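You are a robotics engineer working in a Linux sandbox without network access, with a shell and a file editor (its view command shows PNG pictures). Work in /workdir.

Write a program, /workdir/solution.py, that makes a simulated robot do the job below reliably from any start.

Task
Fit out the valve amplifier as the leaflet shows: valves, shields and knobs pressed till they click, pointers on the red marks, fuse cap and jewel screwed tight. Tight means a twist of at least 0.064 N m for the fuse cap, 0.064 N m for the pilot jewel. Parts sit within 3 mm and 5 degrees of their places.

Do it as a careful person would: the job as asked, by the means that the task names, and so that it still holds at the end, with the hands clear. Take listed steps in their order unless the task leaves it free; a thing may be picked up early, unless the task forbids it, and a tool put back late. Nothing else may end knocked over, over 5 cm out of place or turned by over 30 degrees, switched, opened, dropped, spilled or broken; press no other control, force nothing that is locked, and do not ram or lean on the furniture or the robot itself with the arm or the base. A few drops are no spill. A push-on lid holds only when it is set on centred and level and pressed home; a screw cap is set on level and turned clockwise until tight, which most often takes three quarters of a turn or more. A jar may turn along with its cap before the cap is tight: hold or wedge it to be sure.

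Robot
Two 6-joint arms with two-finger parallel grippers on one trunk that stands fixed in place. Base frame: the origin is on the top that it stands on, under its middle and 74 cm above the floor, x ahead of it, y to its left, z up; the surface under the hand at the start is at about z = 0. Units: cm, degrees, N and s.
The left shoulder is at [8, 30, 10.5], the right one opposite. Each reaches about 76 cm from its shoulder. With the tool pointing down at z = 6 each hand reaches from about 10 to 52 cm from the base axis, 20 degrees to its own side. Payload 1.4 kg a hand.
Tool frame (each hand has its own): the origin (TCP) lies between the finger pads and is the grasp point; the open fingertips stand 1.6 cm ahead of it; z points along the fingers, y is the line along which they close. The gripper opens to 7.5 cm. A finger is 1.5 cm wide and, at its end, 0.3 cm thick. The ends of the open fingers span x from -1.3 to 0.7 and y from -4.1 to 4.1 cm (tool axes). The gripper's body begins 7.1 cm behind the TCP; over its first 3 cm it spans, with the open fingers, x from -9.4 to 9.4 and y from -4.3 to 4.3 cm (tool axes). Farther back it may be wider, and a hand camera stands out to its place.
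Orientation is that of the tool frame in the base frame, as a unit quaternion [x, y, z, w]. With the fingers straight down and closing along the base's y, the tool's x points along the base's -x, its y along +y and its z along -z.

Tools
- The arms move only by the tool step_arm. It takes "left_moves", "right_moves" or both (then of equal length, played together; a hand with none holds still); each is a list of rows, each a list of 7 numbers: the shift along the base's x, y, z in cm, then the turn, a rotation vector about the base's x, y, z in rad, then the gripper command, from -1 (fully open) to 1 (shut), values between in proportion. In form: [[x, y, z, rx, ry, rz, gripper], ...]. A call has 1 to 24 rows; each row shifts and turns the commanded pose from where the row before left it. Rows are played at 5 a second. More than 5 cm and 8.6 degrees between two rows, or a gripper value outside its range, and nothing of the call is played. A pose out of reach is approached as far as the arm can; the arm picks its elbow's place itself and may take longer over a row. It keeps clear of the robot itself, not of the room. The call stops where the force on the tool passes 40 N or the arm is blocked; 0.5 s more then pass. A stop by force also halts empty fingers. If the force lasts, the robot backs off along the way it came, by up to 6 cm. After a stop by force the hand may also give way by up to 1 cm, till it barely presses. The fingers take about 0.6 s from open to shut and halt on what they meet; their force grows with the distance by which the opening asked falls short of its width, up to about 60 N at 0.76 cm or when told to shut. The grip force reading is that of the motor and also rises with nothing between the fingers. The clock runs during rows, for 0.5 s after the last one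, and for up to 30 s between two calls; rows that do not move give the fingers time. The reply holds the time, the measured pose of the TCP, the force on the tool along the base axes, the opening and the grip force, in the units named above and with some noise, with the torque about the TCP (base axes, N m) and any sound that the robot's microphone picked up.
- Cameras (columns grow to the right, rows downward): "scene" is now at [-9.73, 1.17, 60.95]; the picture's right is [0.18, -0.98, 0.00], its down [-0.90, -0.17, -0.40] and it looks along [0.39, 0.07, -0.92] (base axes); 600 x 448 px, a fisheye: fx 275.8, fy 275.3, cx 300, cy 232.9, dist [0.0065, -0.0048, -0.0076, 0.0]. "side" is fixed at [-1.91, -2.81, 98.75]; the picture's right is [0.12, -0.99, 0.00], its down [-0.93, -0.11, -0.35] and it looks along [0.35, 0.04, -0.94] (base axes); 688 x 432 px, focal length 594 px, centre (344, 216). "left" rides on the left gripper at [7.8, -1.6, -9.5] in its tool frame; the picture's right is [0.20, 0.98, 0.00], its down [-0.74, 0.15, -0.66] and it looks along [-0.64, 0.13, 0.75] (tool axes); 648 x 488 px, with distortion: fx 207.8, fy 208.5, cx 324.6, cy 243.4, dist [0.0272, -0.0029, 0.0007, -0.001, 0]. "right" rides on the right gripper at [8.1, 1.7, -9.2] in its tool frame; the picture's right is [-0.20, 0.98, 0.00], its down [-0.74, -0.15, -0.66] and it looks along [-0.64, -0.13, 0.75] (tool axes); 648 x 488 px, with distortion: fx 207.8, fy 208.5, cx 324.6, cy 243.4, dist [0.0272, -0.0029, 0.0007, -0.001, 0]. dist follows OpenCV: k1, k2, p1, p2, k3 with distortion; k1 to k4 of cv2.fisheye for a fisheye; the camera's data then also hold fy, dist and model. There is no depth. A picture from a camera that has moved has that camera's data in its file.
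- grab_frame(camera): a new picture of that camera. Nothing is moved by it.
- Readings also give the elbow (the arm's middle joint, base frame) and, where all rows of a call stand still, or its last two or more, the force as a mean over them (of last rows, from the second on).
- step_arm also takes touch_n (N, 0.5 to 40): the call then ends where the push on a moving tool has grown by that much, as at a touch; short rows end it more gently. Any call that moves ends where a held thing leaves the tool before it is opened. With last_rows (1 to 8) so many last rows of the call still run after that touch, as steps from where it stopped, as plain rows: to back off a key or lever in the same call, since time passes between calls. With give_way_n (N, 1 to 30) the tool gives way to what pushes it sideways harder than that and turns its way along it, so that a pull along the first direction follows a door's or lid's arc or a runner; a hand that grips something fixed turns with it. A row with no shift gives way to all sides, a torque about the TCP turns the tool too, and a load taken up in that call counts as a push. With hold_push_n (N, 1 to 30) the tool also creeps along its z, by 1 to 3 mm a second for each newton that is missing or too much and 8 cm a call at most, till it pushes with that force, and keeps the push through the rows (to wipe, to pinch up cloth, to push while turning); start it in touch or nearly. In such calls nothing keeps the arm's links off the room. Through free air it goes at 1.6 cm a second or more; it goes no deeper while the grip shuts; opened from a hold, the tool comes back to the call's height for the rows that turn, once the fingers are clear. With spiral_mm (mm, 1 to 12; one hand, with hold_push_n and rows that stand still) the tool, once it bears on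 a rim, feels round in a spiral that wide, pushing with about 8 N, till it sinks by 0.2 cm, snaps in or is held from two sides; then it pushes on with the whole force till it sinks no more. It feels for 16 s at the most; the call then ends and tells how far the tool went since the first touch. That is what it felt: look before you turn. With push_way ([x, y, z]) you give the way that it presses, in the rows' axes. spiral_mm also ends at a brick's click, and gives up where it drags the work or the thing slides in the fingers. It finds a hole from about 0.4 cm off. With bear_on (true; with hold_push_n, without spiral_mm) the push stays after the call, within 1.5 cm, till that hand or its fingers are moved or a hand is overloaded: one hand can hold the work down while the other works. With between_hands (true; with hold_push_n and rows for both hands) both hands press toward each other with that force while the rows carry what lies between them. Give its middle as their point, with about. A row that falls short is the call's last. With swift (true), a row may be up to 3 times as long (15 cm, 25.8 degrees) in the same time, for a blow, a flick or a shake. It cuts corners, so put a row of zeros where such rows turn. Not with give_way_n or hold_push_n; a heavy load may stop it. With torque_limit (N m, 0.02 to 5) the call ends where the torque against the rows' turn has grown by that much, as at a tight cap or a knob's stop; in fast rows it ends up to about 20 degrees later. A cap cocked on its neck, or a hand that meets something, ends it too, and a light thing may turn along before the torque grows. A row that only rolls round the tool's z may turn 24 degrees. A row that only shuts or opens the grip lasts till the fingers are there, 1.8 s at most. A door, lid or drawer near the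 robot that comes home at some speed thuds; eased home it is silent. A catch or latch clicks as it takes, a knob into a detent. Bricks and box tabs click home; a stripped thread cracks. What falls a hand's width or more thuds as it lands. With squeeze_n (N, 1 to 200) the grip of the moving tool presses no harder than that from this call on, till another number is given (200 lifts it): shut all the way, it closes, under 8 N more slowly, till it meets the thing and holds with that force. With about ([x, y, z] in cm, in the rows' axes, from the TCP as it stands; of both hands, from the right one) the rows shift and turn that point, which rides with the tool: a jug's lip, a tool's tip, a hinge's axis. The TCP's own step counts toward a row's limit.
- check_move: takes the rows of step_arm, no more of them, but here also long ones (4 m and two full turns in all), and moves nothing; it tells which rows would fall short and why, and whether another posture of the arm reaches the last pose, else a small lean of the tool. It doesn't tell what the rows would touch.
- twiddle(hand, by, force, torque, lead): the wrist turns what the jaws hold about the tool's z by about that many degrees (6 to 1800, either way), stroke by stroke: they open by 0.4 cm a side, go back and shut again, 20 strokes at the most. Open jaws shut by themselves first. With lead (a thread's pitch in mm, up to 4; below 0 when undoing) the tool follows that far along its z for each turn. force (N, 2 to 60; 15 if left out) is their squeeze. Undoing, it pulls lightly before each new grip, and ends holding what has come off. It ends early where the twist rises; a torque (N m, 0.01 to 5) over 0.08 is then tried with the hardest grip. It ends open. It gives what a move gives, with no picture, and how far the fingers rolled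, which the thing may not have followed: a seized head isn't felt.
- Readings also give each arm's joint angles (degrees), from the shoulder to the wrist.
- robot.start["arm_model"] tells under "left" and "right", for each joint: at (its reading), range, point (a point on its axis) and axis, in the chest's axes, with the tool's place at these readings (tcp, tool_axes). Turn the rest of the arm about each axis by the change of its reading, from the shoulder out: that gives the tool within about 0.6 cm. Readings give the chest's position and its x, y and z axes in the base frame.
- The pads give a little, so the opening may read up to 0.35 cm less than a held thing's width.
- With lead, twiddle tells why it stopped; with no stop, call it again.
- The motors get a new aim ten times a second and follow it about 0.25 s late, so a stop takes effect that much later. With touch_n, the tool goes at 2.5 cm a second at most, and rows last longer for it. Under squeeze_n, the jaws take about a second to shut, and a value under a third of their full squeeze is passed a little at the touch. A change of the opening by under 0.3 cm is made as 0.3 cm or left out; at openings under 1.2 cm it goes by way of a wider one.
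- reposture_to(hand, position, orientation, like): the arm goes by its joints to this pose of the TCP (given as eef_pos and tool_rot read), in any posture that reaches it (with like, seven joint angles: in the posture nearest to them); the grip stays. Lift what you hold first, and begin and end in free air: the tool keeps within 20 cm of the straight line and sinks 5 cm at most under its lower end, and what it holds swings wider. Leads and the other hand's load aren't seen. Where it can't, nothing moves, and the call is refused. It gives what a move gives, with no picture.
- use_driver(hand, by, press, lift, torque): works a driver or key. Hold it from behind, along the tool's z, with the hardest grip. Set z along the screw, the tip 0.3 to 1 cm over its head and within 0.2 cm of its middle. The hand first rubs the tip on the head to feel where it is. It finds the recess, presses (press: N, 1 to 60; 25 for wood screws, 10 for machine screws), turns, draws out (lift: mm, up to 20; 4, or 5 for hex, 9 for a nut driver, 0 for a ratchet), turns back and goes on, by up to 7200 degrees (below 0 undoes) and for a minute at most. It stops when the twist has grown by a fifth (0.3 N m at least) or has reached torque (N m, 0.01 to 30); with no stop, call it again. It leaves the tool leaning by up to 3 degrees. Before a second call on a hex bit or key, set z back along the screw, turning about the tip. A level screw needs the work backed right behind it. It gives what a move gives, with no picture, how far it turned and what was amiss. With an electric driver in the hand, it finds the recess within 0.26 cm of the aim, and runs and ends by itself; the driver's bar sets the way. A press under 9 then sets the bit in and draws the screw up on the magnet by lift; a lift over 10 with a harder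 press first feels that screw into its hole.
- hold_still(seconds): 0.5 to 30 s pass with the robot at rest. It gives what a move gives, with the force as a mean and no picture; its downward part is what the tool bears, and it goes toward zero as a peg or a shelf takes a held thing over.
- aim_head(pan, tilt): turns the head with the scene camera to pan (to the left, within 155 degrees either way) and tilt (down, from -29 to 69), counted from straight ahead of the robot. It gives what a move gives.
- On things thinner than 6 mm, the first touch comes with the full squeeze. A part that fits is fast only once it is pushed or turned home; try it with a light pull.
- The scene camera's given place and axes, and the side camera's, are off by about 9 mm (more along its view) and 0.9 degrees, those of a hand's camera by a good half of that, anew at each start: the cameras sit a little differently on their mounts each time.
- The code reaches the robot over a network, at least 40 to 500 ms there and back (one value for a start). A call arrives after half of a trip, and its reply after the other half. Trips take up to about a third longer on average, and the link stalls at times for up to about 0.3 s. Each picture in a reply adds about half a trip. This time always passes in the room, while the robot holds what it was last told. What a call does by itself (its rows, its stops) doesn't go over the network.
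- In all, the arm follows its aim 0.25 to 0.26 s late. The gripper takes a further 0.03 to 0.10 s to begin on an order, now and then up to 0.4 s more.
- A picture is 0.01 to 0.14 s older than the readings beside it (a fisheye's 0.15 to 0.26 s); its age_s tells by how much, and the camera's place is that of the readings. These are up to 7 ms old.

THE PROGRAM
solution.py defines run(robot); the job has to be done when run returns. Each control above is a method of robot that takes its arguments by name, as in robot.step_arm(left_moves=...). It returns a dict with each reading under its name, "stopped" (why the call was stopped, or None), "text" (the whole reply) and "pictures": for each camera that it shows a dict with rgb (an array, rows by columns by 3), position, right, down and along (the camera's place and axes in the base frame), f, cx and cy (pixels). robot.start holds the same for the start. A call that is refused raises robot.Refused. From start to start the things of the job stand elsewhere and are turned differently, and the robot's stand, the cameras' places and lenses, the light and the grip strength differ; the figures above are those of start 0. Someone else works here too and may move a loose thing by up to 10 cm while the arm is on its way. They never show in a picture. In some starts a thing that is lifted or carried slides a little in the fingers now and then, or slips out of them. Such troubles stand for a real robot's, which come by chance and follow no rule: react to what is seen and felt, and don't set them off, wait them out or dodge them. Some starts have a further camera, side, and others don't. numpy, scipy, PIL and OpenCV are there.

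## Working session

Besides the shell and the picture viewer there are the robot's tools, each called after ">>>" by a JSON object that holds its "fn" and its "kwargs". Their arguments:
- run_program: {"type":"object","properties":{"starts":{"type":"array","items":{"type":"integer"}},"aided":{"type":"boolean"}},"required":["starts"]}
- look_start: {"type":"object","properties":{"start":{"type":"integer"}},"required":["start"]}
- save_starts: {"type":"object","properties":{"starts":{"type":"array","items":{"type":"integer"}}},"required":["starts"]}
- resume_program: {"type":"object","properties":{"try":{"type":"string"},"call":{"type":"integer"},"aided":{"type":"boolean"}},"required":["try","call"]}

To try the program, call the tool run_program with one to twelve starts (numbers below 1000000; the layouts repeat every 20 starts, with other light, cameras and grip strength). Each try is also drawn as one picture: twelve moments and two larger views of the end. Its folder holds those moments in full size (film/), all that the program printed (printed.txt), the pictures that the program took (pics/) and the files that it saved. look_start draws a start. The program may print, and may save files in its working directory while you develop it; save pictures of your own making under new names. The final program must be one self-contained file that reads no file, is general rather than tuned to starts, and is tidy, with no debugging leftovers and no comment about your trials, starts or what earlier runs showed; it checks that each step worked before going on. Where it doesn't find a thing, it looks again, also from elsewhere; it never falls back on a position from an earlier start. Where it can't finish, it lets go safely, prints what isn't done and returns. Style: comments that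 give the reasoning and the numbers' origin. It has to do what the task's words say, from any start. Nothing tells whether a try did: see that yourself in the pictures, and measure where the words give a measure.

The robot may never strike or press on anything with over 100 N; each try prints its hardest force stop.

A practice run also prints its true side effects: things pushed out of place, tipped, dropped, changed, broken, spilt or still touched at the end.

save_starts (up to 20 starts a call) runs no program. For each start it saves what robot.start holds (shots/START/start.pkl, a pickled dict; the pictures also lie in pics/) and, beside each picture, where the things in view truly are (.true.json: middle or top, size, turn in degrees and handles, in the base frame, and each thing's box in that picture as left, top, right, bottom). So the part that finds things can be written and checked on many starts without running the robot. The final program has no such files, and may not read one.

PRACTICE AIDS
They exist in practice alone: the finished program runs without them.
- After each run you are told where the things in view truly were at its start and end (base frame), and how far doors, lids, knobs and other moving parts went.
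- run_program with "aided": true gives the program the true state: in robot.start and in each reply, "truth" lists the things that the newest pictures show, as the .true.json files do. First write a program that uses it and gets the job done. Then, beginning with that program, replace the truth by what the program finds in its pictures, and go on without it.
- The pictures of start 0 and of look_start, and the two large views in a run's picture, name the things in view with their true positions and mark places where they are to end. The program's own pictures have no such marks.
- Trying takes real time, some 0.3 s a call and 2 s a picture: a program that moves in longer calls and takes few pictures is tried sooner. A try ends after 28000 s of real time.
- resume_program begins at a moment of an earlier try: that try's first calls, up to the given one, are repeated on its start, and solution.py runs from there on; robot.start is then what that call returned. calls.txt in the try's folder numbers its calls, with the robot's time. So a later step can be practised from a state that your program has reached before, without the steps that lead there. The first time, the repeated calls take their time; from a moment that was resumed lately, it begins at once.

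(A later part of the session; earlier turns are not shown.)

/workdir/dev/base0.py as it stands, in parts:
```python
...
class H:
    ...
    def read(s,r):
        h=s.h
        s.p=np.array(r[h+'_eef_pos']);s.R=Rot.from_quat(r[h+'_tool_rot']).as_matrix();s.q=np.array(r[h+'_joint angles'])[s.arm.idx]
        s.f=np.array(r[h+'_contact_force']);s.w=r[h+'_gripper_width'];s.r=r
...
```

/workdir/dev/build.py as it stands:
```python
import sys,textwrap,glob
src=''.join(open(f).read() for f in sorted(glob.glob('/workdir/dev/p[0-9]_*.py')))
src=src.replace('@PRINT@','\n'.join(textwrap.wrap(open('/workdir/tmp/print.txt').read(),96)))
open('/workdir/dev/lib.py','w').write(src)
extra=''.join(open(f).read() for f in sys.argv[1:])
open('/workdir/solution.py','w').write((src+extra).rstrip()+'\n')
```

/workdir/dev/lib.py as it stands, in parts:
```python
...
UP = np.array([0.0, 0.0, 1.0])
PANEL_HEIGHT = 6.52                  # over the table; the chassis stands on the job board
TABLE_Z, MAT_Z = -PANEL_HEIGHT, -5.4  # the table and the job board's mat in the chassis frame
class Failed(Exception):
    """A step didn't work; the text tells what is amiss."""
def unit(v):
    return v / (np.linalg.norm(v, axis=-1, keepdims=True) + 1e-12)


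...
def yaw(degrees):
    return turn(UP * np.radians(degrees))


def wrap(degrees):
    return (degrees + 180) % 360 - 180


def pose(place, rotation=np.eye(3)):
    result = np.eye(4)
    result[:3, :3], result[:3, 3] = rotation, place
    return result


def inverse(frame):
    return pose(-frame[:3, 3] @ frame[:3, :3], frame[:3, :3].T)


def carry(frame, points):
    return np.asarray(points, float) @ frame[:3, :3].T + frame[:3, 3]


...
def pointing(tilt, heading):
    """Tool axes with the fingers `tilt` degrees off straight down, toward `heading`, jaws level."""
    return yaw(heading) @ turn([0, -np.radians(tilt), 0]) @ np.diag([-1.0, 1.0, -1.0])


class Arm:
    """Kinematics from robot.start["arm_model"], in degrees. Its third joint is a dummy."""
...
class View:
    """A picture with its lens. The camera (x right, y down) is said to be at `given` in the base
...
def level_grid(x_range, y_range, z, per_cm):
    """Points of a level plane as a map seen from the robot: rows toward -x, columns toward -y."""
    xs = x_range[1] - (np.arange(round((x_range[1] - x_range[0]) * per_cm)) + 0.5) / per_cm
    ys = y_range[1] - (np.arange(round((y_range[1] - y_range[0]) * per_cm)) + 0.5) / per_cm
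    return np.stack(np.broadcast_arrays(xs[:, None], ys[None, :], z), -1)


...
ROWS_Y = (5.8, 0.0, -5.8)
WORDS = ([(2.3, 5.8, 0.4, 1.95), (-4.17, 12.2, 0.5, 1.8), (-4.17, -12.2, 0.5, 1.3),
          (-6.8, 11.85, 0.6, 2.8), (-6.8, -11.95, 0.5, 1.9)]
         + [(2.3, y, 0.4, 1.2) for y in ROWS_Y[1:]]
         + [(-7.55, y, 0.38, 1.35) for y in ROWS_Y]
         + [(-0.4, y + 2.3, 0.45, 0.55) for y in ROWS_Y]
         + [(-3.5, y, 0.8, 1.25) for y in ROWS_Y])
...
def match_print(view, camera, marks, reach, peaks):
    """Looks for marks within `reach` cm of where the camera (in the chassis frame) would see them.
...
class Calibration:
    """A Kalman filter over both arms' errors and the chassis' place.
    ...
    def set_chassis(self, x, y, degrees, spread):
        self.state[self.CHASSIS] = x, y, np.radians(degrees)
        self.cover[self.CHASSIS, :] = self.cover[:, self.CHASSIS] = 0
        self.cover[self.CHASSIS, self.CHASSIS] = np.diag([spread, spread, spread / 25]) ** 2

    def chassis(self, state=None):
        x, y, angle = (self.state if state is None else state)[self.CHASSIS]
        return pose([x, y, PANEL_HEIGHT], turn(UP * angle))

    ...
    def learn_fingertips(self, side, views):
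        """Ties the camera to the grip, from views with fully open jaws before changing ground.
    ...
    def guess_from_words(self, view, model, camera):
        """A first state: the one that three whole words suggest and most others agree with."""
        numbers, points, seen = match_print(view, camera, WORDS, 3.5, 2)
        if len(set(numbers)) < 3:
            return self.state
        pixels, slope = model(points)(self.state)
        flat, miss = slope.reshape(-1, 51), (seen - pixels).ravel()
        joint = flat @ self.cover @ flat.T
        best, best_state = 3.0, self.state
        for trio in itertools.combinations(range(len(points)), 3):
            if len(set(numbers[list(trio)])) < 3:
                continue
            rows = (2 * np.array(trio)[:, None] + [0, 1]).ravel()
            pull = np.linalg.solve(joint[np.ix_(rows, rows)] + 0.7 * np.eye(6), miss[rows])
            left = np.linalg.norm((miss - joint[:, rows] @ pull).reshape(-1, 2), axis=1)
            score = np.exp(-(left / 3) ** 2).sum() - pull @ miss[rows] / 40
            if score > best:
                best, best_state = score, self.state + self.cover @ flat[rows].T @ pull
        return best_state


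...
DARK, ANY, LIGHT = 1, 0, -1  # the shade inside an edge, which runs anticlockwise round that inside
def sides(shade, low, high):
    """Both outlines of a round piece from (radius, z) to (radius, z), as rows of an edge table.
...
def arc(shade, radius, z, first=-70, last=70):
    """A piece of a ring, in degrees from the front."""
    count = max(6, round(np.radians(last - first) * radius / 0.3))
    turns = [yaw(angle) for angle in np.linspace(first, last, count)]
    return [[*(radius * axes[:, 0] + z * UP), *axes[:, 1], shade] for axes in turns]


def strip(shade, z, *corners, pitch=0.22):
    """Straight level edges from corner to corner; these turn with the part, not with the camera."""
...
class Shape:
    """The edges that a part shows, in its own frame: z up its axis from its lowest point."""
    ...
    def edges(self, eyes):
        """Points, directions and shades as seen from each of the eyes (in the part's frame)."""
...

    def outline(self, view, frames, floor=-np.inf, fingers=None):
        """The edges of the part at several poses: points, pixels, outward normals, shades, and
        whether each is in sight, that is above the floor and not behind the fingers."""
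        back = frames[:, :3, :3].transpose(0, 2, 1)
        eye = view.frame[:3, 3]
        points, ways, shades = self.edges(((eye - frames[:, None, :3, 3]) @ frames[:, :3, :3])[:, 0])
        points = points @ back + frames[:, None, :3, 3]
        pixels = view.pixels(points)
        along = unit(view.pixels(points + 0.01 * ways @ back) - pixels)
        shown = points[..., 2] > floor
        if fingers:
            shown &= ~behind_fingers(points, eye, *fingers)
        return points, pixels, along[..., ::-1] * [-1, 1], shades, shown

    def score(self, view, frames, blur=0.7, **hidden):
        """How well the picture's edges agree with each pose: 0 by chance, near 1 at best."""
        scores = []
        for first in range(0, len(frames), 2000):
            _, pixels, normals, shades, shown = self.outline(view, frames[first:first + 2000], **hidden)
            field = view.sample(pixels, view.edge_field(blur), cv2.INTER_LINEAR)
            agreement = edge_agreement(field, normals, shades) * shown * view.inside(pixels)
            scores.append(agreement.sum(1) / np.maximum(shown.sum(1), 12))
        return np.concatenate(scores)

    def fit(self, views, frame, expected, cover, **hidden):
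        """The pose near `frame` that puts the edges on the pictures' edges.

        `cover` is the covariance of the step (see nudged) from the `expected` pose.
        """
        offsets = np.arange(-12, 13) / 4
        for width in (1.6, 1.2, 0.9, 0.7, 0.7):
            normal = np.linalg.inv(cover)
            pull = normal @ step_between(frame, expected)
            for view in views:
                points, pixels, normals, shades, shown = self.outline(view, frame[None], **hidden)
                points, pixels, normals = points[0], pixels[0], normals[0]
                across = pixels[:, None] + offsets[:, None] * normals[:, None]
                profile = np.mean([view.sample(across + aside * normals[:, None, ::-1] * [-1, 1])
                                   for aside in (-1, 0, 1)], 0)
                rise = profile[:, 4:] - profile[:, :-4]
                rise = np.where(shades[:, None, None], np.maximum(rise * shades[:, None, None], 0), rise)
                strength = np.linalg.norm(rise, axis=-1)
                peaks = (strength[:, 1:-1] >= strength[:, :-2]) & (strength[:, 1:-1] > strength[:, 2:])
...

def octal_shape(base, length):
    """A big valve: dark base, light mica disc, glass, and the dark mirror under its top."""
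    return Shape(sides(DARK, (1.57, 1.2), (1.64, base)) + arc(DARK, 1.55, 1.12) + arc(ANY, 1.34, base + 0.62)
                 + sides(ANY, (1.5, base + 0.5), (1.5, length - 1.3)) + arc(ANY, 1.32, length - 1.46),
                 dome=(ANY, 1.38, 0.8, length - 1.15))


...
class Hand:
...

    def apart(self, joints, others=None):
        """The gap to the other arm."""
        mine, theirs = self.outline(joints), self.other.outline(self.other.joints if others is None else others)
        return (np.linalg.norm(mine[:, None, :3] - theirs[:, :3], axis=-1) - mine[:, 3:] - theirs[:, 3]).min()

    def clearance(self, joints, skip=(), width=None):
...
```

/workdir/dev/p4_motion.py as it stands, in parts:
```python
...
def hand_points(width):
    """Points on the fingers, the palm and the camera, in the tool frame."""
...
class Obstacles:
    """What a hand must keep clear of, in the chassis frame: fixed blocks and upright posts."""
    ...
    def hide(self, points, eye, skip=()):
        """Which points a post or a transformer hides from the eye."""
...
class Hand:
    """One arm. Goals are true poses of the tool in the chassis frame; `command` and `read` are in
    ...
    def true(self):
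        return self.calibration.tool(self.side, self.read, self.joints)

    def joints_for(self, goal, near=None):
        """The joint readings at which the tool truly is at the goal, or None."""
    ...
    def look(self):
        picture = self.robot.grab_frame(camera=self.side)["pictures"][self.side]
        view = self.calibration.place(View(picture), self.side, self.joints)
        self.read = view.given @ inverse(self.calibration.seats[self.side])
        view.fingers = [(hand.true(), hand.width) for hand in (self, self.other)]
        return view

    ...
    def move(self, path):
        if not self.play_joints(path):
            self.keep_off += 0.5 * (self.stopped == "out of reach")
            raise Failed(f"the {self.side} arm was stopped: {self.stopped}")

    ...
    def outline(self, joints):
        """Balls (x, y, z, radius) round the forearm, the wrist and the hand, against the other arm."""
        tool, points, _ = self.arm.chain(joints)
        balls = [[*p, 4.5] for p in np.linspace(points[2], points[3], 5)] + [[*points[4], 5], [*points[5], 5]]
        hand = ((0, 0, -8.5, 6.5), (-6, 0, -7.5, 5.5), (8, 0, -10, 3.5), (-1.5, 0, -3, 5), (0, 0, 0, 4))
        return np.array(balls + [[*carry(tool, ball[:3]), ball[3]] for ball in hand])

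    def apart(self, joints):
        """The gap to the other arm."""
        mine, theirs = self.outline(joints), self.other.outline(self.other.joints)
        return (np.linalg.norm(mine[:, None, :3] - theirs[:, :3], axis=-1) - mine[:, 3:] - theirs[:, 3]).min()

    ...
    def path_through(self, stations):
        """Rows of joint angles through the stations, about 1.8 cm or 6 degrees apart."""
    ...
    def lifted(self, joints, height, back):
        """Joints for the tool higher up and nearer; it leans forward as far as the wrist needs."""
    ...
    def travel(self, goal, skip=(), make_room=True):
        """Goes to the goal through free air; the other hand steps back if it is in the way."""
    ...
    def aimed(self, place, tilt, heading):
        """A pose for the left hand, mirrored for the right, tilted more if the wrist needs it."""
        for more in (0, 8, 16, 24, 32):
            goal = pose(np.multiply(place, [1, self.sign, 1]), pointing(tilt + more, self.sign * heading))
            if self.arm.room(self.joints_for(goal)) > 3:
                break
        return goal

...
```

```bash
cd /workdir; python3 - <<'E'
s=open('dev/p3_parts.py').read()
a=s.index("    def outline(self, view, frames, floor");b=s.index("    def score(self")
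s=s[:a]+'''    def outline(self, view, frames, hide):
        """The edges of the part at several poses: points, pixels, outward normals, shades, and
        whether each is in sight; hide(points, view) tells which aren't."""
        back = frames[:, :3, :3].transpose(0, 2, 1)
        eyes = ((view.frame[:3, 3] - frames[:, None, :3, 3]) @ frames[:, :3, :3])[:, 0]
        points, ways, shades = self.edges(eyes)
        points = points @ back + frames[:, None, :3, 3]
        pixels = view.pixels(points)
        along = unit(view.pixels(points + 0.01 * ways @ back) - pixels)
        return points, pixels, along[..., ::-1] * [-1, 1], shades, ~hide(points, view)

'''+s[b:]
s=s.replace("def score(self, view, frames, blur=0.7, **hidden):","def score(self, view, frames, hide, blur=0.7):").replace("frames[first:first + 2000], **hidden)","frames[first:first + 2000], hide)")
s=s.replace("def fit(self, views, frame, expected, cover, **hidden):","def fit(self, views, frame, expected, cover, hide):").replace("frame[None], **hidden)","frame[None], hide)")
a=s.index("def octal_shape")
s=s[:a]+'''def below(z):
    return lambda points, view: points[..., 2] < z


def upright(points, degrees=0):
    """Poses at an array of points."""
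    frames = np.tile(pose(np.zeros(3), yaw(degrees)), (points.size // 3, 1, 1))
    frames[:, :3, 3] = points.reshape(-1, 3)
    return frames


def octal_shape(base, length):
    """A big valve: dark base, light mica disc, glass, and the dark mirror under its top."""
    return Shape(sides(DARK, (1.57, 1.2), (1.64, base)) + arc(DARK, 1.55, 1.12) + arc(ANY, 1.34, base + 0.62)
                 + sides(ANY, (1.5, base + 0.5), (1.5, length - 1.3)) + arc(ANY, 1.32, length - 1.46),
                 dome=(ANY, 1.38, 0.8, length - 1.15))


@dataclasses.dataclass(eq=False)
class Kind:
    """A kind of part. Heights count from its foot, or for the foot itself from the panel."""

    name: str
    shape: Shape
    radius: float
    length: float
    width: float    # the jaws' opening when they hold it
    squeeze: float  # N
    tips: float     # how high the fingertips end on it
    ahead: float    # how far ahead of the TCP the pads take it
    rim: float      # the foot's height where it first meets its seat,
    rest: float     # where it stays without a push,
    home: float     # and where it ends
    racked: bool = False

    def grip(self, tilt):
        """The tool's pose on the part, whose x is the way that the hand heads."""
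        axes = pointing(tilt, 0)
        over_tips = -axes[2, 2] * (1.6 - self.ahead) + 0.6 * abs(axes[2, 0])
        return pose(UP * (self.tips + over_tips) - axes[:, 2] * self.ahead, axes)

    def opening(self):
        return round(self.width + (0.9 if self is KNOB else 1.7), 1)

    def hull(self):
        ring = [self.radius * yaw(angle)[:, 0] for angle in range(0, 360, 60)]
        return np.vstack([ring + UP * z for z in np.linspace(0, self.length, 4)])


RECTIFIER = Kind("rectifier valve", octal_shape(3.5, 7.8), 1.65, 7.8, 3.0, 45, 3.75, 0, 1.2, 1.0, 0.08, True)
POWER = Kind("power valve", octal_shape(3.0, 9.2), 1.65, 9.2, 3.0, 45, 3.6, 0, 1.2, 1.0, 0.08, True)
PREAMP = Kind("preamp valve", Shape(
    sides(ANY, (1.04, 1.0), (1.04, 4.2)) + sides(DARK, (0.6, 1.5), (0.6, 3.3))
    + arc(ANY, 0.85, 3.82) + arc(ANY, 0.86, 1.26), dome=(ANY, 0.9, 0.7, 4.15)),
    1.05, 5.3, 2.0, 45, 2.2, 0.2, 0.8, 0.8, 0.13, True)
SHIELD = Kind("valve shield", Shape(
    sides(ANY, (1.5, 0.1), (1.5, 5.6)) + arc(ANY, 1.5, 0) + arc(ANY, 1.4, 5.8, 105, 255)
    + arc(ANY, 1.42, 5.78) + arc(DARK, 0.45, 5.85, 0, 320)),
    1.5, 5.85, 2.9, 45, 2.8, 0, 5.3, 0.7, 0)
FUSE = Kind("fuse", Shape(
    sides(ANY, (0.3, 0.1), (0.3, 1.7)) + sides(ANY, (0.3, 1.8), (0.3, 2.5)) + sides(ANY, (0.3, 2.5), (0.3, 3.1))
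    + arc(ANY, 0.28, 0) + arc(ANY, 0.28, 3.2, 105, 255) + arc(ANY, 0.28, 3.2)),
    0.3, 3.2, 0.55, 15, 2.15, 1.1, 1.7, 0, 0, True)
CAP = Kind("fuse cap", Shape(
    sides(DARK, (1.03, 0.05), (1.03, 2.5)) + arc(DARK, 1.03, 0) + arc(ANY, 0.95, 2.68, 105, 255) + arc(ANY, 0.9, 2.7)),
    1.05, 2.7, 2.0, 20, 1.1, 0.8, 3.2, 1.13, 0.9)
JEWEL = Kind("pilot jewel", Shape(
    arc(ANY, 0.86, 1.12, -85, 85) + arc(ANY, 1.0, 0) + sides(ANY, (1.0, 0.1), (1.0, 1.0)), dome=(ANY, 0.86, 0.72, 1.12)),
    1.05, 1.9, 2.0, 20, 0.15, 1.1, 1.4, 0.5, 0.3)
KNOB = Kind("pointer knob", Shape(
    sides(DARK, (1.14, 0.05), (1.12, 1.0)) + arc(DARK, 1.14, 0),
    strips=strip(LIGHT, 2.2, (0.3, -0.11), (1.85, -0.11)) + strip(LIGHT, 2.2, (1.85, 0.11), (0.3, 0.11))
    + strip(ANY, 2.17, (1.8, 0.15), (0.6, 0.46), (-0.95, 0.46), (-0.95, -0.46), (0.6, -0.46), (1.8, -0.15))),
    1.15, 2.2, 0.9, 55, 1.2, 1.2, 1.33, 1.1, 0.3)

# From the head: the light panel, the transformers' feet on it, and the foot of the dark front.
CHASSIS = Shape([], strips=(
    strip(LIGHT, 0, (2, 16), (-8.5, 16), (-8.5, -16), (2, -16), pitch=1) + strip(LIGHT, 0, (8.5, -8.5), (8.5, 8.5), pitch=1)
    + strip(DARK, 0, (2.3, 14.8), (2.3, 9.2), pitch=1) + strip(DARK, 0, (2.3, -9.2), (2.3, -14.8), pitch=1)
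    + strip(DARK, MAT_Z, (-8.5, 16), (-8.5, -16), pitch=1.5)))


@dataclasses.dataclass(eq=False)
class Part:
    kind: Kind
    frame: np.ndarray  # of its foot, where it was last seen standing


'''
open('dev/p3_parts.py','w').write(s)
s=open('dev/p4_motion.py').read()
s=s.replace('''    def apart(self, joints):
        """The gap to the other arm."""
        mine, theirs = self.outline(joints), self.other.outline(self.other.joints)
''','''    def apart(self, joints, others=None):
        """The gap to the other arm, where it is or at the joint angles `others`."""
        mine = self.outline(joints)
        theirs = self.other.outline(self.other.joints if others is None else others)
''')
open('dev/p4_motion.py','w').write(s)
s=open('dev/p2_panel.py').read()
s=s.replace("match_print(view, camera, WORDS, 3.5, 2)","match_print(view, camera, WORDS, 3.5 if self.located() else 6.5, 2)")
s=s.replace('''    def chassis(self, state=None):''','''    def located(self):
        """Whether a hand camera has seen the chassis; the head alone may be 4 cm off."""
        return self.cover[48, 48] < 1.5 ** 2

    def chassis(self, state=None):''')
open('dev/p2_panel.py','w').write(s)
E
cat > dev/p5_job.py <<'E'
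# ---------------------------------------------------------------------------------------------
# The job
# ---------------------------------------------------------------------------------------------

FUSE_HOLDER, PILOT = (-2.2, 12.2), (-2.2, -12.2)
OCTALS, NOVALS, SHAFTS = ([(x, y) for y in ROWS_Y] for x in (4.8, -0.4, -5.3))
# The leaflet's steps in their order. The red marks lie toward +x from the shafts.
STEPS = ([(RECTIFIER, OCTALS[0])] + [(POWER, seat) for seat in OCTALS[1:]]
         + [(kind, seat) for kind in (PREAMP, SHIELD) for seat in NOVALS]
         + [(FUSE, FUSE_HOLDER), (CAP, FUSE_HOLDER), (JEWEL, PILOT)] + [(KNOB, seat) for seat in SHAFTS])
# Radius and height of what stands on the bare panel.
FITTINGS = {FUSE_HOLDER: (1.05, 1.7), PILOT: (1.05, 1.4), **dict.fromkeys(OCTALS, (1.8, 1.2)),
            **dict.fromkeys(NOVALS, (1.25, 0.8)), **dict.fromkeys(SHAFTS, (0.5, 1.35))}


def heading_of(frame):
    return np.degrees(np.arctan2(frame[1, 0], frame[0, 0]))


def standing(place, z, heading):
    return pose([place[0], place[1], z], yaw(heading))


class Job:
    def __init__(self, robot):
        self.robot, start = robot, robot.start
        arms, seats = {}, {}
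        for side in ("left", "right"):
            tool = pose(start[side + "_eef_pos"], Rotation.from_quat(start[side + "_tool_rot"]).as_matrix())
            arms[side], seats[side] = Arm(start, side), inverse(tool) @ View(start["pictures"][side]).given
        self.calibration, self.obstacles = Calibration(arms, seats), Obstacles()
        self.obstacles.posts = {seat: (*seat, *size) for seat, size in FITTINGS.items()}
        self.hands = [Hand(robot, side, self.calibration, self.obstacles) for side in arms]
        self.hands[0].other, self.hands[1].other = self.hands[::-1]
        self.loose = []  # the parts that have been found and aren't fitted yet
        self.spots = []  # where parts stood on the bare mat: known to be level ground

    # ----- getting to know the bench -----

    def find_chassis(self):
        """Roughly, by the head camera: anywhere that both arms can work on it."""
        grid = level_grid((18, 46), (-18, 18), PANEL_HEIGHT, 2)
        frames = np.vstack([upright(grid, degrees) for degrees in range(-15, 16, 3)])
        for pan, tilt in ((0, 60), (15, 50), (-15, 50)):
            self.robot.aim_head(pan=pan, tilt=tilt)
            view = View(self.robot.grab_frame(camera="scene")["pictures"]["scene"])
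            scores = CHASSIS.score(view, frames, below(-np.inf), 1.5)
            if scores.max() > 0.65:  # the leaflet and the table's edges reach about 0.55
                found = frames[scores.argmax()]
                return self.calibration.set_chassis(*found[:2, 3], heading_of(found), 2.0)
        raise Failed("the amplifier isn't in sight")

    def calibrate(self, hand):
        """Looks at the panel from postures like those of the work."""
        views = []
        for place, tilt, heading in (([-2, 9, 9.5], 15, 0), ([-2, 4, 8], 10, -60), ([-2, 4, 8], 10, 35),
                                     ([-5, 2, 7], 28, -25), ([-1, 2, 6], 15, -20)):
            lift = 0 if any(view.marks for view in views) else 9.5 - place[2]
            hand.travel(hand.aimed(np.add(place, UP * lift), tilt, heading))
            views.append(hand.look())
        if sum(view.marks > 10 for view in views) < 3:
            raise Failed(f"the {hand.side} camera can't read the panel")
        self.calibration.learn_fingertips(hand.side, views)

    def survey(self, hand):
        """Finds the loose parts on this hand's side of the chassis."""
        views = []
        for place, heading in (([-2, 19, 8], 25), ([-1, 27, 7.5], 0), ([-1, 34, 8], -25)):
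            hand.travel(hand.aimed(place, 35, heading))
            views.append(hand.look())
        self.obstacles.posts.pop(hand.side, None)
        for part in [part for part in self.loose if part.frame[1, 3] * hand.sign > 16]:
            self.forget(part)
        for part in find_parts(views, hand.sign):
            self.loose.append(part)
            self.mark(part, part.kind, part.frame)

    def mark(self, key, kind, frame):
        radius = 1.95 if kind is KNOB else kind.radius  # out to the pointer's tip
        self.obstacles.posts[key] = (*frame[:2, 3], radius, frame[2, 3] + kind.length)

    def forget(self, part):
        self.loose.remove(part)
        self.obstacles.posts.pop(part, None)

    def prepare(self):
        for hand in self.hands:  # straight up first: the fingers may begin between the valves
            hand.move(hand.path_through([hand.joints, hand.lifted(hand.joints, 2, 0), hand.lifted(hand.joints, 5, 0)]))
            self.obstacles.posts[hand.side] = (0, 30 * hand.sign, 18, 4.6)  # until the survey
        self.find_chassis()
        for hand in self.hands:
            self.calibrate(hand)
            self.survey(hand)

    # ----- choosing postures -----

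    def best_heading(self, hand, kind, held, foot, heights, skip, headings=None):
        """A merit and the heading at which the hand best brings a part's foot to these heights.

        A centimetre of gap round the open jaws counts as much as 30 degrees of room in the joints.
        """
        outward = carry(self.calibration.chassis(), foot) - hand.arm.foot
        outward = np.degrees(np.arctan2(outward[1], outward[0]))
        options = []
        for heading in outward + np.arange(-70, 71, 10) if headings is None else headings:
            tools = [standing(foot, z, heading) @ inverse(held) for z in heights]
            gap = hand.gap(np.vstack([carry(tool, hand_points(kind.opening())) for tool in tools]), skip)
            if gap > 0.3:
                options.append((min(gap, 1.2) - abs(wrap(heading - outward)) / 150, heading, tools))
        best = (-np.inf, None)
        for merit, heading, tools in sorted(options, key=lambda option: -option[0]):
            if merit + 0.5 <= best[0]:
                break
            room = min(hand.arm.room(hand.joints_for(tool)) for tool in tools)
            if room > 3 and merit + min(room, 15) / 30 > best[0]:
                best = (merit + min(room, 15) / 30, heading)
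        return best

    def heading_to_take(self, hand, part, tilt):
        kind, foot = part.kind, part.frame[:3, 3]
        headings = [heading_of(part.frame)] if kind is KNOB else None  # a knob is taken by its bar
        return self.best_heading(hand, kind, inverse(kind.grip(tilt)), foot, foot[2] + np.array([0, 3]), [part], headings)

    def heading_to_set(self, hand, kind, held, seat):
        heights = (kind.home, kind.rim + 1.5)
        return self.best_heading(hand, kind, held, [*seat, 0], heights, [seat], [0] if kind is KNOB else None)

    def spot_to_park(self, hand, part, held):
        """A merit, and a pose on the panel's free front or the mat to set the part down at."""
        kind, best = part.kind, (-np.inf, None)
        for spot in [np.array([-6.5, y, 0]) for y in (-12.5, -9.5, 9.5, 12.5)] + self.spots:
            if self.obstacles.gap(spot + kind.hull() + UP * 3, [part]) > 1.5:
                merit, heading = self.best_heading(hand, kind, held, spot, spot[2] + np.array([0, 2]), [part])
                if merit > best[0]:
                    best = (merit, standing(spot, spot[2], heading))
        return best

    def plan(self, part, seat):
        """The hand and the tilt that serve best both to take the part and to fit it, or None."""
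        best, kind = (-np.inf, None), part.kind
        for hand, tilt in itertools.product(self.hands, range(0, 50, 5)):
            if part.frame[1, 3] * hand.sign > -16:
                merit = self.heading_to_take(hand, part, tilt)[0] - tilt / 80
                if merit > best[0]:
                    merit = min(merit, self.heading_to_set(hand, kind, inverse(kind.grip(tilt)), seat)[0] - tilt / 80)
                if merit > best[0]:
                    best = (merit, (hand, tilt))
        return best[1]

E
cat > tmp/plan.py <<'E'
import sys,pickle,json,time;sys.path.insert(0,'dev')
from lib import *
np.set_printoptions(precision=1,suppress=True,linewidth=200)
NOM=[(RECTIFIER,2,24.5,-4.82,0),(POWER,8.5,24.5,-4.82,0),(POWER,8.5,31,-4.82,0)]+[(PREAMP,9,-23.5-5*k,-5.4,0) for k in range(3)]+[(SHIELD,1.5,-21.5-6.2*k,-5.4,0) for k in range(3)]+[(FUSE,2,31,-5.4,0),(CAP,-5.7,30,-5.4,0),(JEWEL,-5.7,23.5,-5.4,0)]+[(KNOB,-5.8,y,-5.4,a) for y,a in((-21.3,35),(-27.4,-50),(-33.6,15))]
def make(s):
    class R: start=pickle.load(open(f'shots/{s}/start.pkl','rb'))
    J=Job(R);t=json.load(open(f'shots/{s}/pics/000_side.true.json'))['things'][0];J.calibration.set_chassis(*t['centre'][:2],t['yaw']+90,.5)
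    for k,x,y,z,a in NOM: p=Part(k,standing((x,y),z,a));J.loose.append(p);J.mark(p,k,p.frame)
    return J
if __name__=='__main__':
  for s in map(int,sys.argv[1:]):
    J=make(s);print('start',s)
    for (kind,seat),p in zip(STEPS,list(J.loose)):
        t0=time.time();r=J.plan(p,seat)
        if r: h,t=r;print('  %-16s %-5s %2d'%(kind.name,h.side,t),np.array(J.heading_to_take(h,p,t)),np.array(J.heading_to_set(h,kind,inverse(kind.grip(t)),seat)),'%.1fs'%(time.time()-t0))
        else: print('  ',kind.name,'NONE')
        J.forget(p);J.mark(seat,kind,standing(seat,kind.home,0))
E
python3 dev/build.py; python3 tmp/plan.py 6 5 9 10
```

```text
start 6
  rectifier valve  left  15 [1.6 3. ] [  1.5 -65.3] 0.5s
  power valve      left  25 [ 1.7 -5.7] [  1.6 -61.8] 0.5s
  power valve      left  25 [1.7 4.9] [  1.4 -77.2] 0.6s
  preamp valve     right 40 [ 1.6 13.5] [ 1.5 25.4] 0.3s
  preamp valve     right 40 [1.7 5.6] [ 1.4 10.8] 0.3s
  preamp valve     right 40 [ 1.7 -2.4] [ 1.5 15.1] 0.2s
  valve shield     right 35 [ 1.6 10.6] [ 1.4 15.4] 0.4s
  valve shield     right 35 [1.7 8.8] [ 1.4 10.8] 0.3s
  valve shield     right 40 [ 1.7 -3.9] [ 1.4 25.1] 0.3s
  fuse             left  10 [1.7 6. ] [  1.7 -33. ] 0.2s
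  fuse cap         left  20 [1.6 5.5] [  1.7 -33. ] 0.3s
  pilot jewel      left  20 [  1.7 -12.2] [  0.9 -58.8] 0.4s
  pointer knob     right 25 [ 1.6 35. ] [1.3 0. ] 0.1s
  pointer knob     right 25 [  1.3 -50. ] [1.3 0. ] 0.1s
  pointer knob     right 20 [ 1.1 15. ] [1.2 0. ] 0.1s
start 5
  rectifier valve  left  15 [1.6 1.2] [  1.6 -65.5] 0.4s
  power valve      left  25 [ 1.6 -5.2] [  1.6 -61.2] 0.5s
  power valve      left  25 [ 1.7 -3.3] [  1.4 -75.8] 0.6s
  preamp valve     right 40 [1.7 7.1] [ 1.5 27.4] 0.3s
  preamp valve     right 40 [ 1.7 -2.4] [ 1.4 12.4] 0.2s
  preamp valve     right 40 [  1.7 -11.8] [ 1.5 15.8] 0.3s
  valve shield     right 35 [ 1.7 14.5] [ 1.4 17.4] 0.4s
  valve shield     right 30 [ 1.7 -0.8] [1.4 2.4] 0.3s
  valve shield     right 40 [  1.7 -16.3] [ 1.5 25.8] 0.3s
  fuse             left  10 [ 1.7 -3.9] [  1.7 -46.3] 0.2s
  fuse cap         left  10 [  1.4 -48.8] [  1.5 -76.3] 0.2s
  pilot jewel      left  20 [  1.4 -69.1] [  0.9 -66.9] 0.5s
   pointer knob NONE
  pointer knob     right 20 [  1.3 -50. ] [1.1 0. ] 0.1s
   pointer knob NONE
start 9
  rectifier valve  left  15 [1.7 3. ] [  1.5 -58.8] 0.4s
  power valve      left  25 [1.7 2.5] [  1.6 -56.3] 0.3s
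  power valve      left  20 [ 1.3 72.9] [  1.4 -82.6] 0.5s
  preamp valve     right 40 [ 1.6 10.8] [ 1.5 28.6] 0.4s
  preamp valve     right 40 [ 1.6 13.5] [ 1.4 14.8] 0.3s
  preamp valve     right 40 [1.7 5.6] [ 1.4 10.1] 0.3s
  valve shield     right 35 [ 1.6 19. ] [ 1.4 18.6] 0.5s
  valve shield     right 40 [1.6 8.4] [ 1.4 14.8] 0.3s
  valve shield     right 45 [1.7 6.3] [ 1.5 30.1] 0.3s
  fuse             left  10 [ 1.7 15.7] [  1.7 -24. ] 0.2s
  fuse cap         left  20 [ 1.7 18.6] [  1.7 -24. ] 0.2s
  pilot jewel      left  15 [1.7 1.4] [  0.8 -65.4] 0.4s
  pointer knob     right 35 [ 1.7 35. ] [1.2 0. ] 0.1s
  pointer knob     right 25 [  1.2 -50. ] [1.3 0. ] 0.1s
  pointer knob     right 20 [ 1.5 15. ] [1.1 0. ] 0.1s
start 10
  rectifier valve  left  15 [1.5 3.4] [  1.5 -61. ] 0.5s
  power valve      left  25 [ 1.6 -3.6] [  1.6 -56.5] 0.6s
  power valve      left  25 [ 1.7 -3.3] [  1.3 -71.1] 0.7s
  preamp valve     right 40 [1.7 5.6] [ 1.5 21.5] 0.3s
  preamp valve     right 40 [ 1.7 -2.4] [ 1.5 16. ] 0.2s
  preamp valve     right 40 [  1.7 -10.4] [1.5 9.1] 0.3s
  valve shield     right 30 [ 1.7 11.1] [ 1.4 11.5] 0.4s
  valve shield     right 40 [ 1.7 -1.4] [ 1.5 16. ] 0.3s
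  valve shield     right 45 [  1.7 -13.8] [ 1.6 29.1] 0.3s
  fuse             left  10 [ 1.7 -4. ] [  1.7 -40.6] 0.2s
  fuse cap         left  20 [ 1.7 -8.2] [  1.6 -30.6] 0.2s
  pilot jewel      left  25 [  1.7 -24.5] [  0.9 -61.7] 0.6s
  pointer knob     right 25 [ 1.3 35. ] [1.3 0. ] 0.1s
  pointer knob     right 25 [  1.4 -50. ] [1.4 0. ] 0.1s
  pointer knob     right 25 [ 1.5 15. ] [1.4 0. ] 0.1s
```

```bash
cd /workdir; cat > tmp/arcs.py <<'E'
from plan import *
for s in (6,5,9,10):
    J=make(s)
    for (kind,seat),p in zip(STEPS[:12],list(J.loose)): J.forget(p);J.mark(seat,kind,standing(seat,kind.home,0))
    for kind,seat,hand in ((CAP,FUSE_HOLDER,J.hands[0]),(JEWEL,PILOT,J.hands[1])):
        for tilt in (0,8,15,25):
            row=''
            for a in range(-120,181,5):
                T=standing(seat,kind.home,a)@kind.grip(tilt);P=carry(T,hand_points(3.2));P[:,2]=np.maximum(P[:,2],1.2)
                g=hand.gap(P,[seat]);r=hand.arm.room(hand.joints_for(T))
                row+=('|' if a==0 else '')+('r' if r<3 else '#' if g>.8 else '+' if g>.4 else '.')
            print(s,kind.name[:5],'%2d'%tilt,row)
E
python3 tmp/arcs.py
```

```text
6 fuse   0 #+...+++++..............|+...........+++###rrrrrrrrrrrrrrrrrrr
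6 fuse   8 ##++###########++++#####|######++++########rrrrrrrrrrrrrrrrrrr
6 fuse  15 ########################|#################rrrrrrrrrrrrrrrrrrrr
6 fuse  25 ########################|###############rrrrrrrrrrrrrrrrrrrrrr
6 pilot  0 rrrrrrrr##+.............|........................+########rrrr
6 pilot  8 rrrrrrrrr#++...........+|++......................+#######rrrrr
6 pilot 15 rrrrrrrrrr#+++......+++#|##+++......+++++##++++++#######rrrrrr
6 pilot 25 rrrrrrrrrrr#############|######################++++++++rrrrrrr
5 fuse   0 #+...+++++..............|+...........+++#rrrrrrrrrrrrrrrrrrrrr
5 fuse   8 ##++###########++++#####|######++++#####rrrrrrrrrrrrrrrrrrrrrr
5 fuse  15 ########################|##############rrrrrrrrrrrrrrrrrrrrrrr
5 fuse  25 ########################|#############rrrrrrrrrrrrrrrrrrrrrrrr
5 pilot  0 rrrrrrrr##+.............|........................+########rrrr
5 pilot  8 rrrrrrrrr#++...........+|++......................+#######rrrrr
5 pilot 15 rrrrrrrrrr#+++......+++#|##+++......+++++##++++++#######rrrrrr
5 pilot 25 rrrrrrrrrrr#############|######################+++++++rrrrrrrr
9 fuse   0 #+...+++++..............|+...........+++#####rrrrrrrrrrrrrrrrr
9 fuse   8 ##++###########++++#####|######++++#########rrrrrrrrrrrrrrrrrr
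9 fuse  15 ########################|##################rrrrrrrrrrrrrrrrrrr
9 fuse  25 ########################|#################rrrrrrrrrrrrrrrrrrrr
9 pilot  0 rrrrrrrrr#+.............|........................+#########rrr
9 pilot  8 rrrrrrrrrr++...........+|++......................+########rrrr
9 pilot 15 rrrrrrrrrrr+++......+++#|##+++......+++++##++++++########rrrrr
9 pilot 25 rrrrrrrrrrrr############|######################+++++++++rrrrrr
10 fuse   0 #+...+++++..............|+...........+++##rrrrrrrrrrrrrrrrrrrr
10 fuse   8 ##++###########++++#####|######++++######rrrrrrrrrrrrrrrrrrrrr
10 fuse  15 ########################|###############rrrrrrrrrrrrrrrrrrrrrr
10 fuse  25 ########################|##############rrrrrrrrrrrrrrrrrrrrrrr
10 pilot  0 rrrrrr####+.............|........................+######rrrrrr
10 pilot  8 rrrrrrr###++...........+|++......................+#####rrrrrrr
10 pilot 15 rrrrrrrr###+++......+++#|##+++......+++++##++++++#####rrrrrrrr
10 pilot 25 rrrrrrrrr+##############|######################++++++rrrrrrrrr
```

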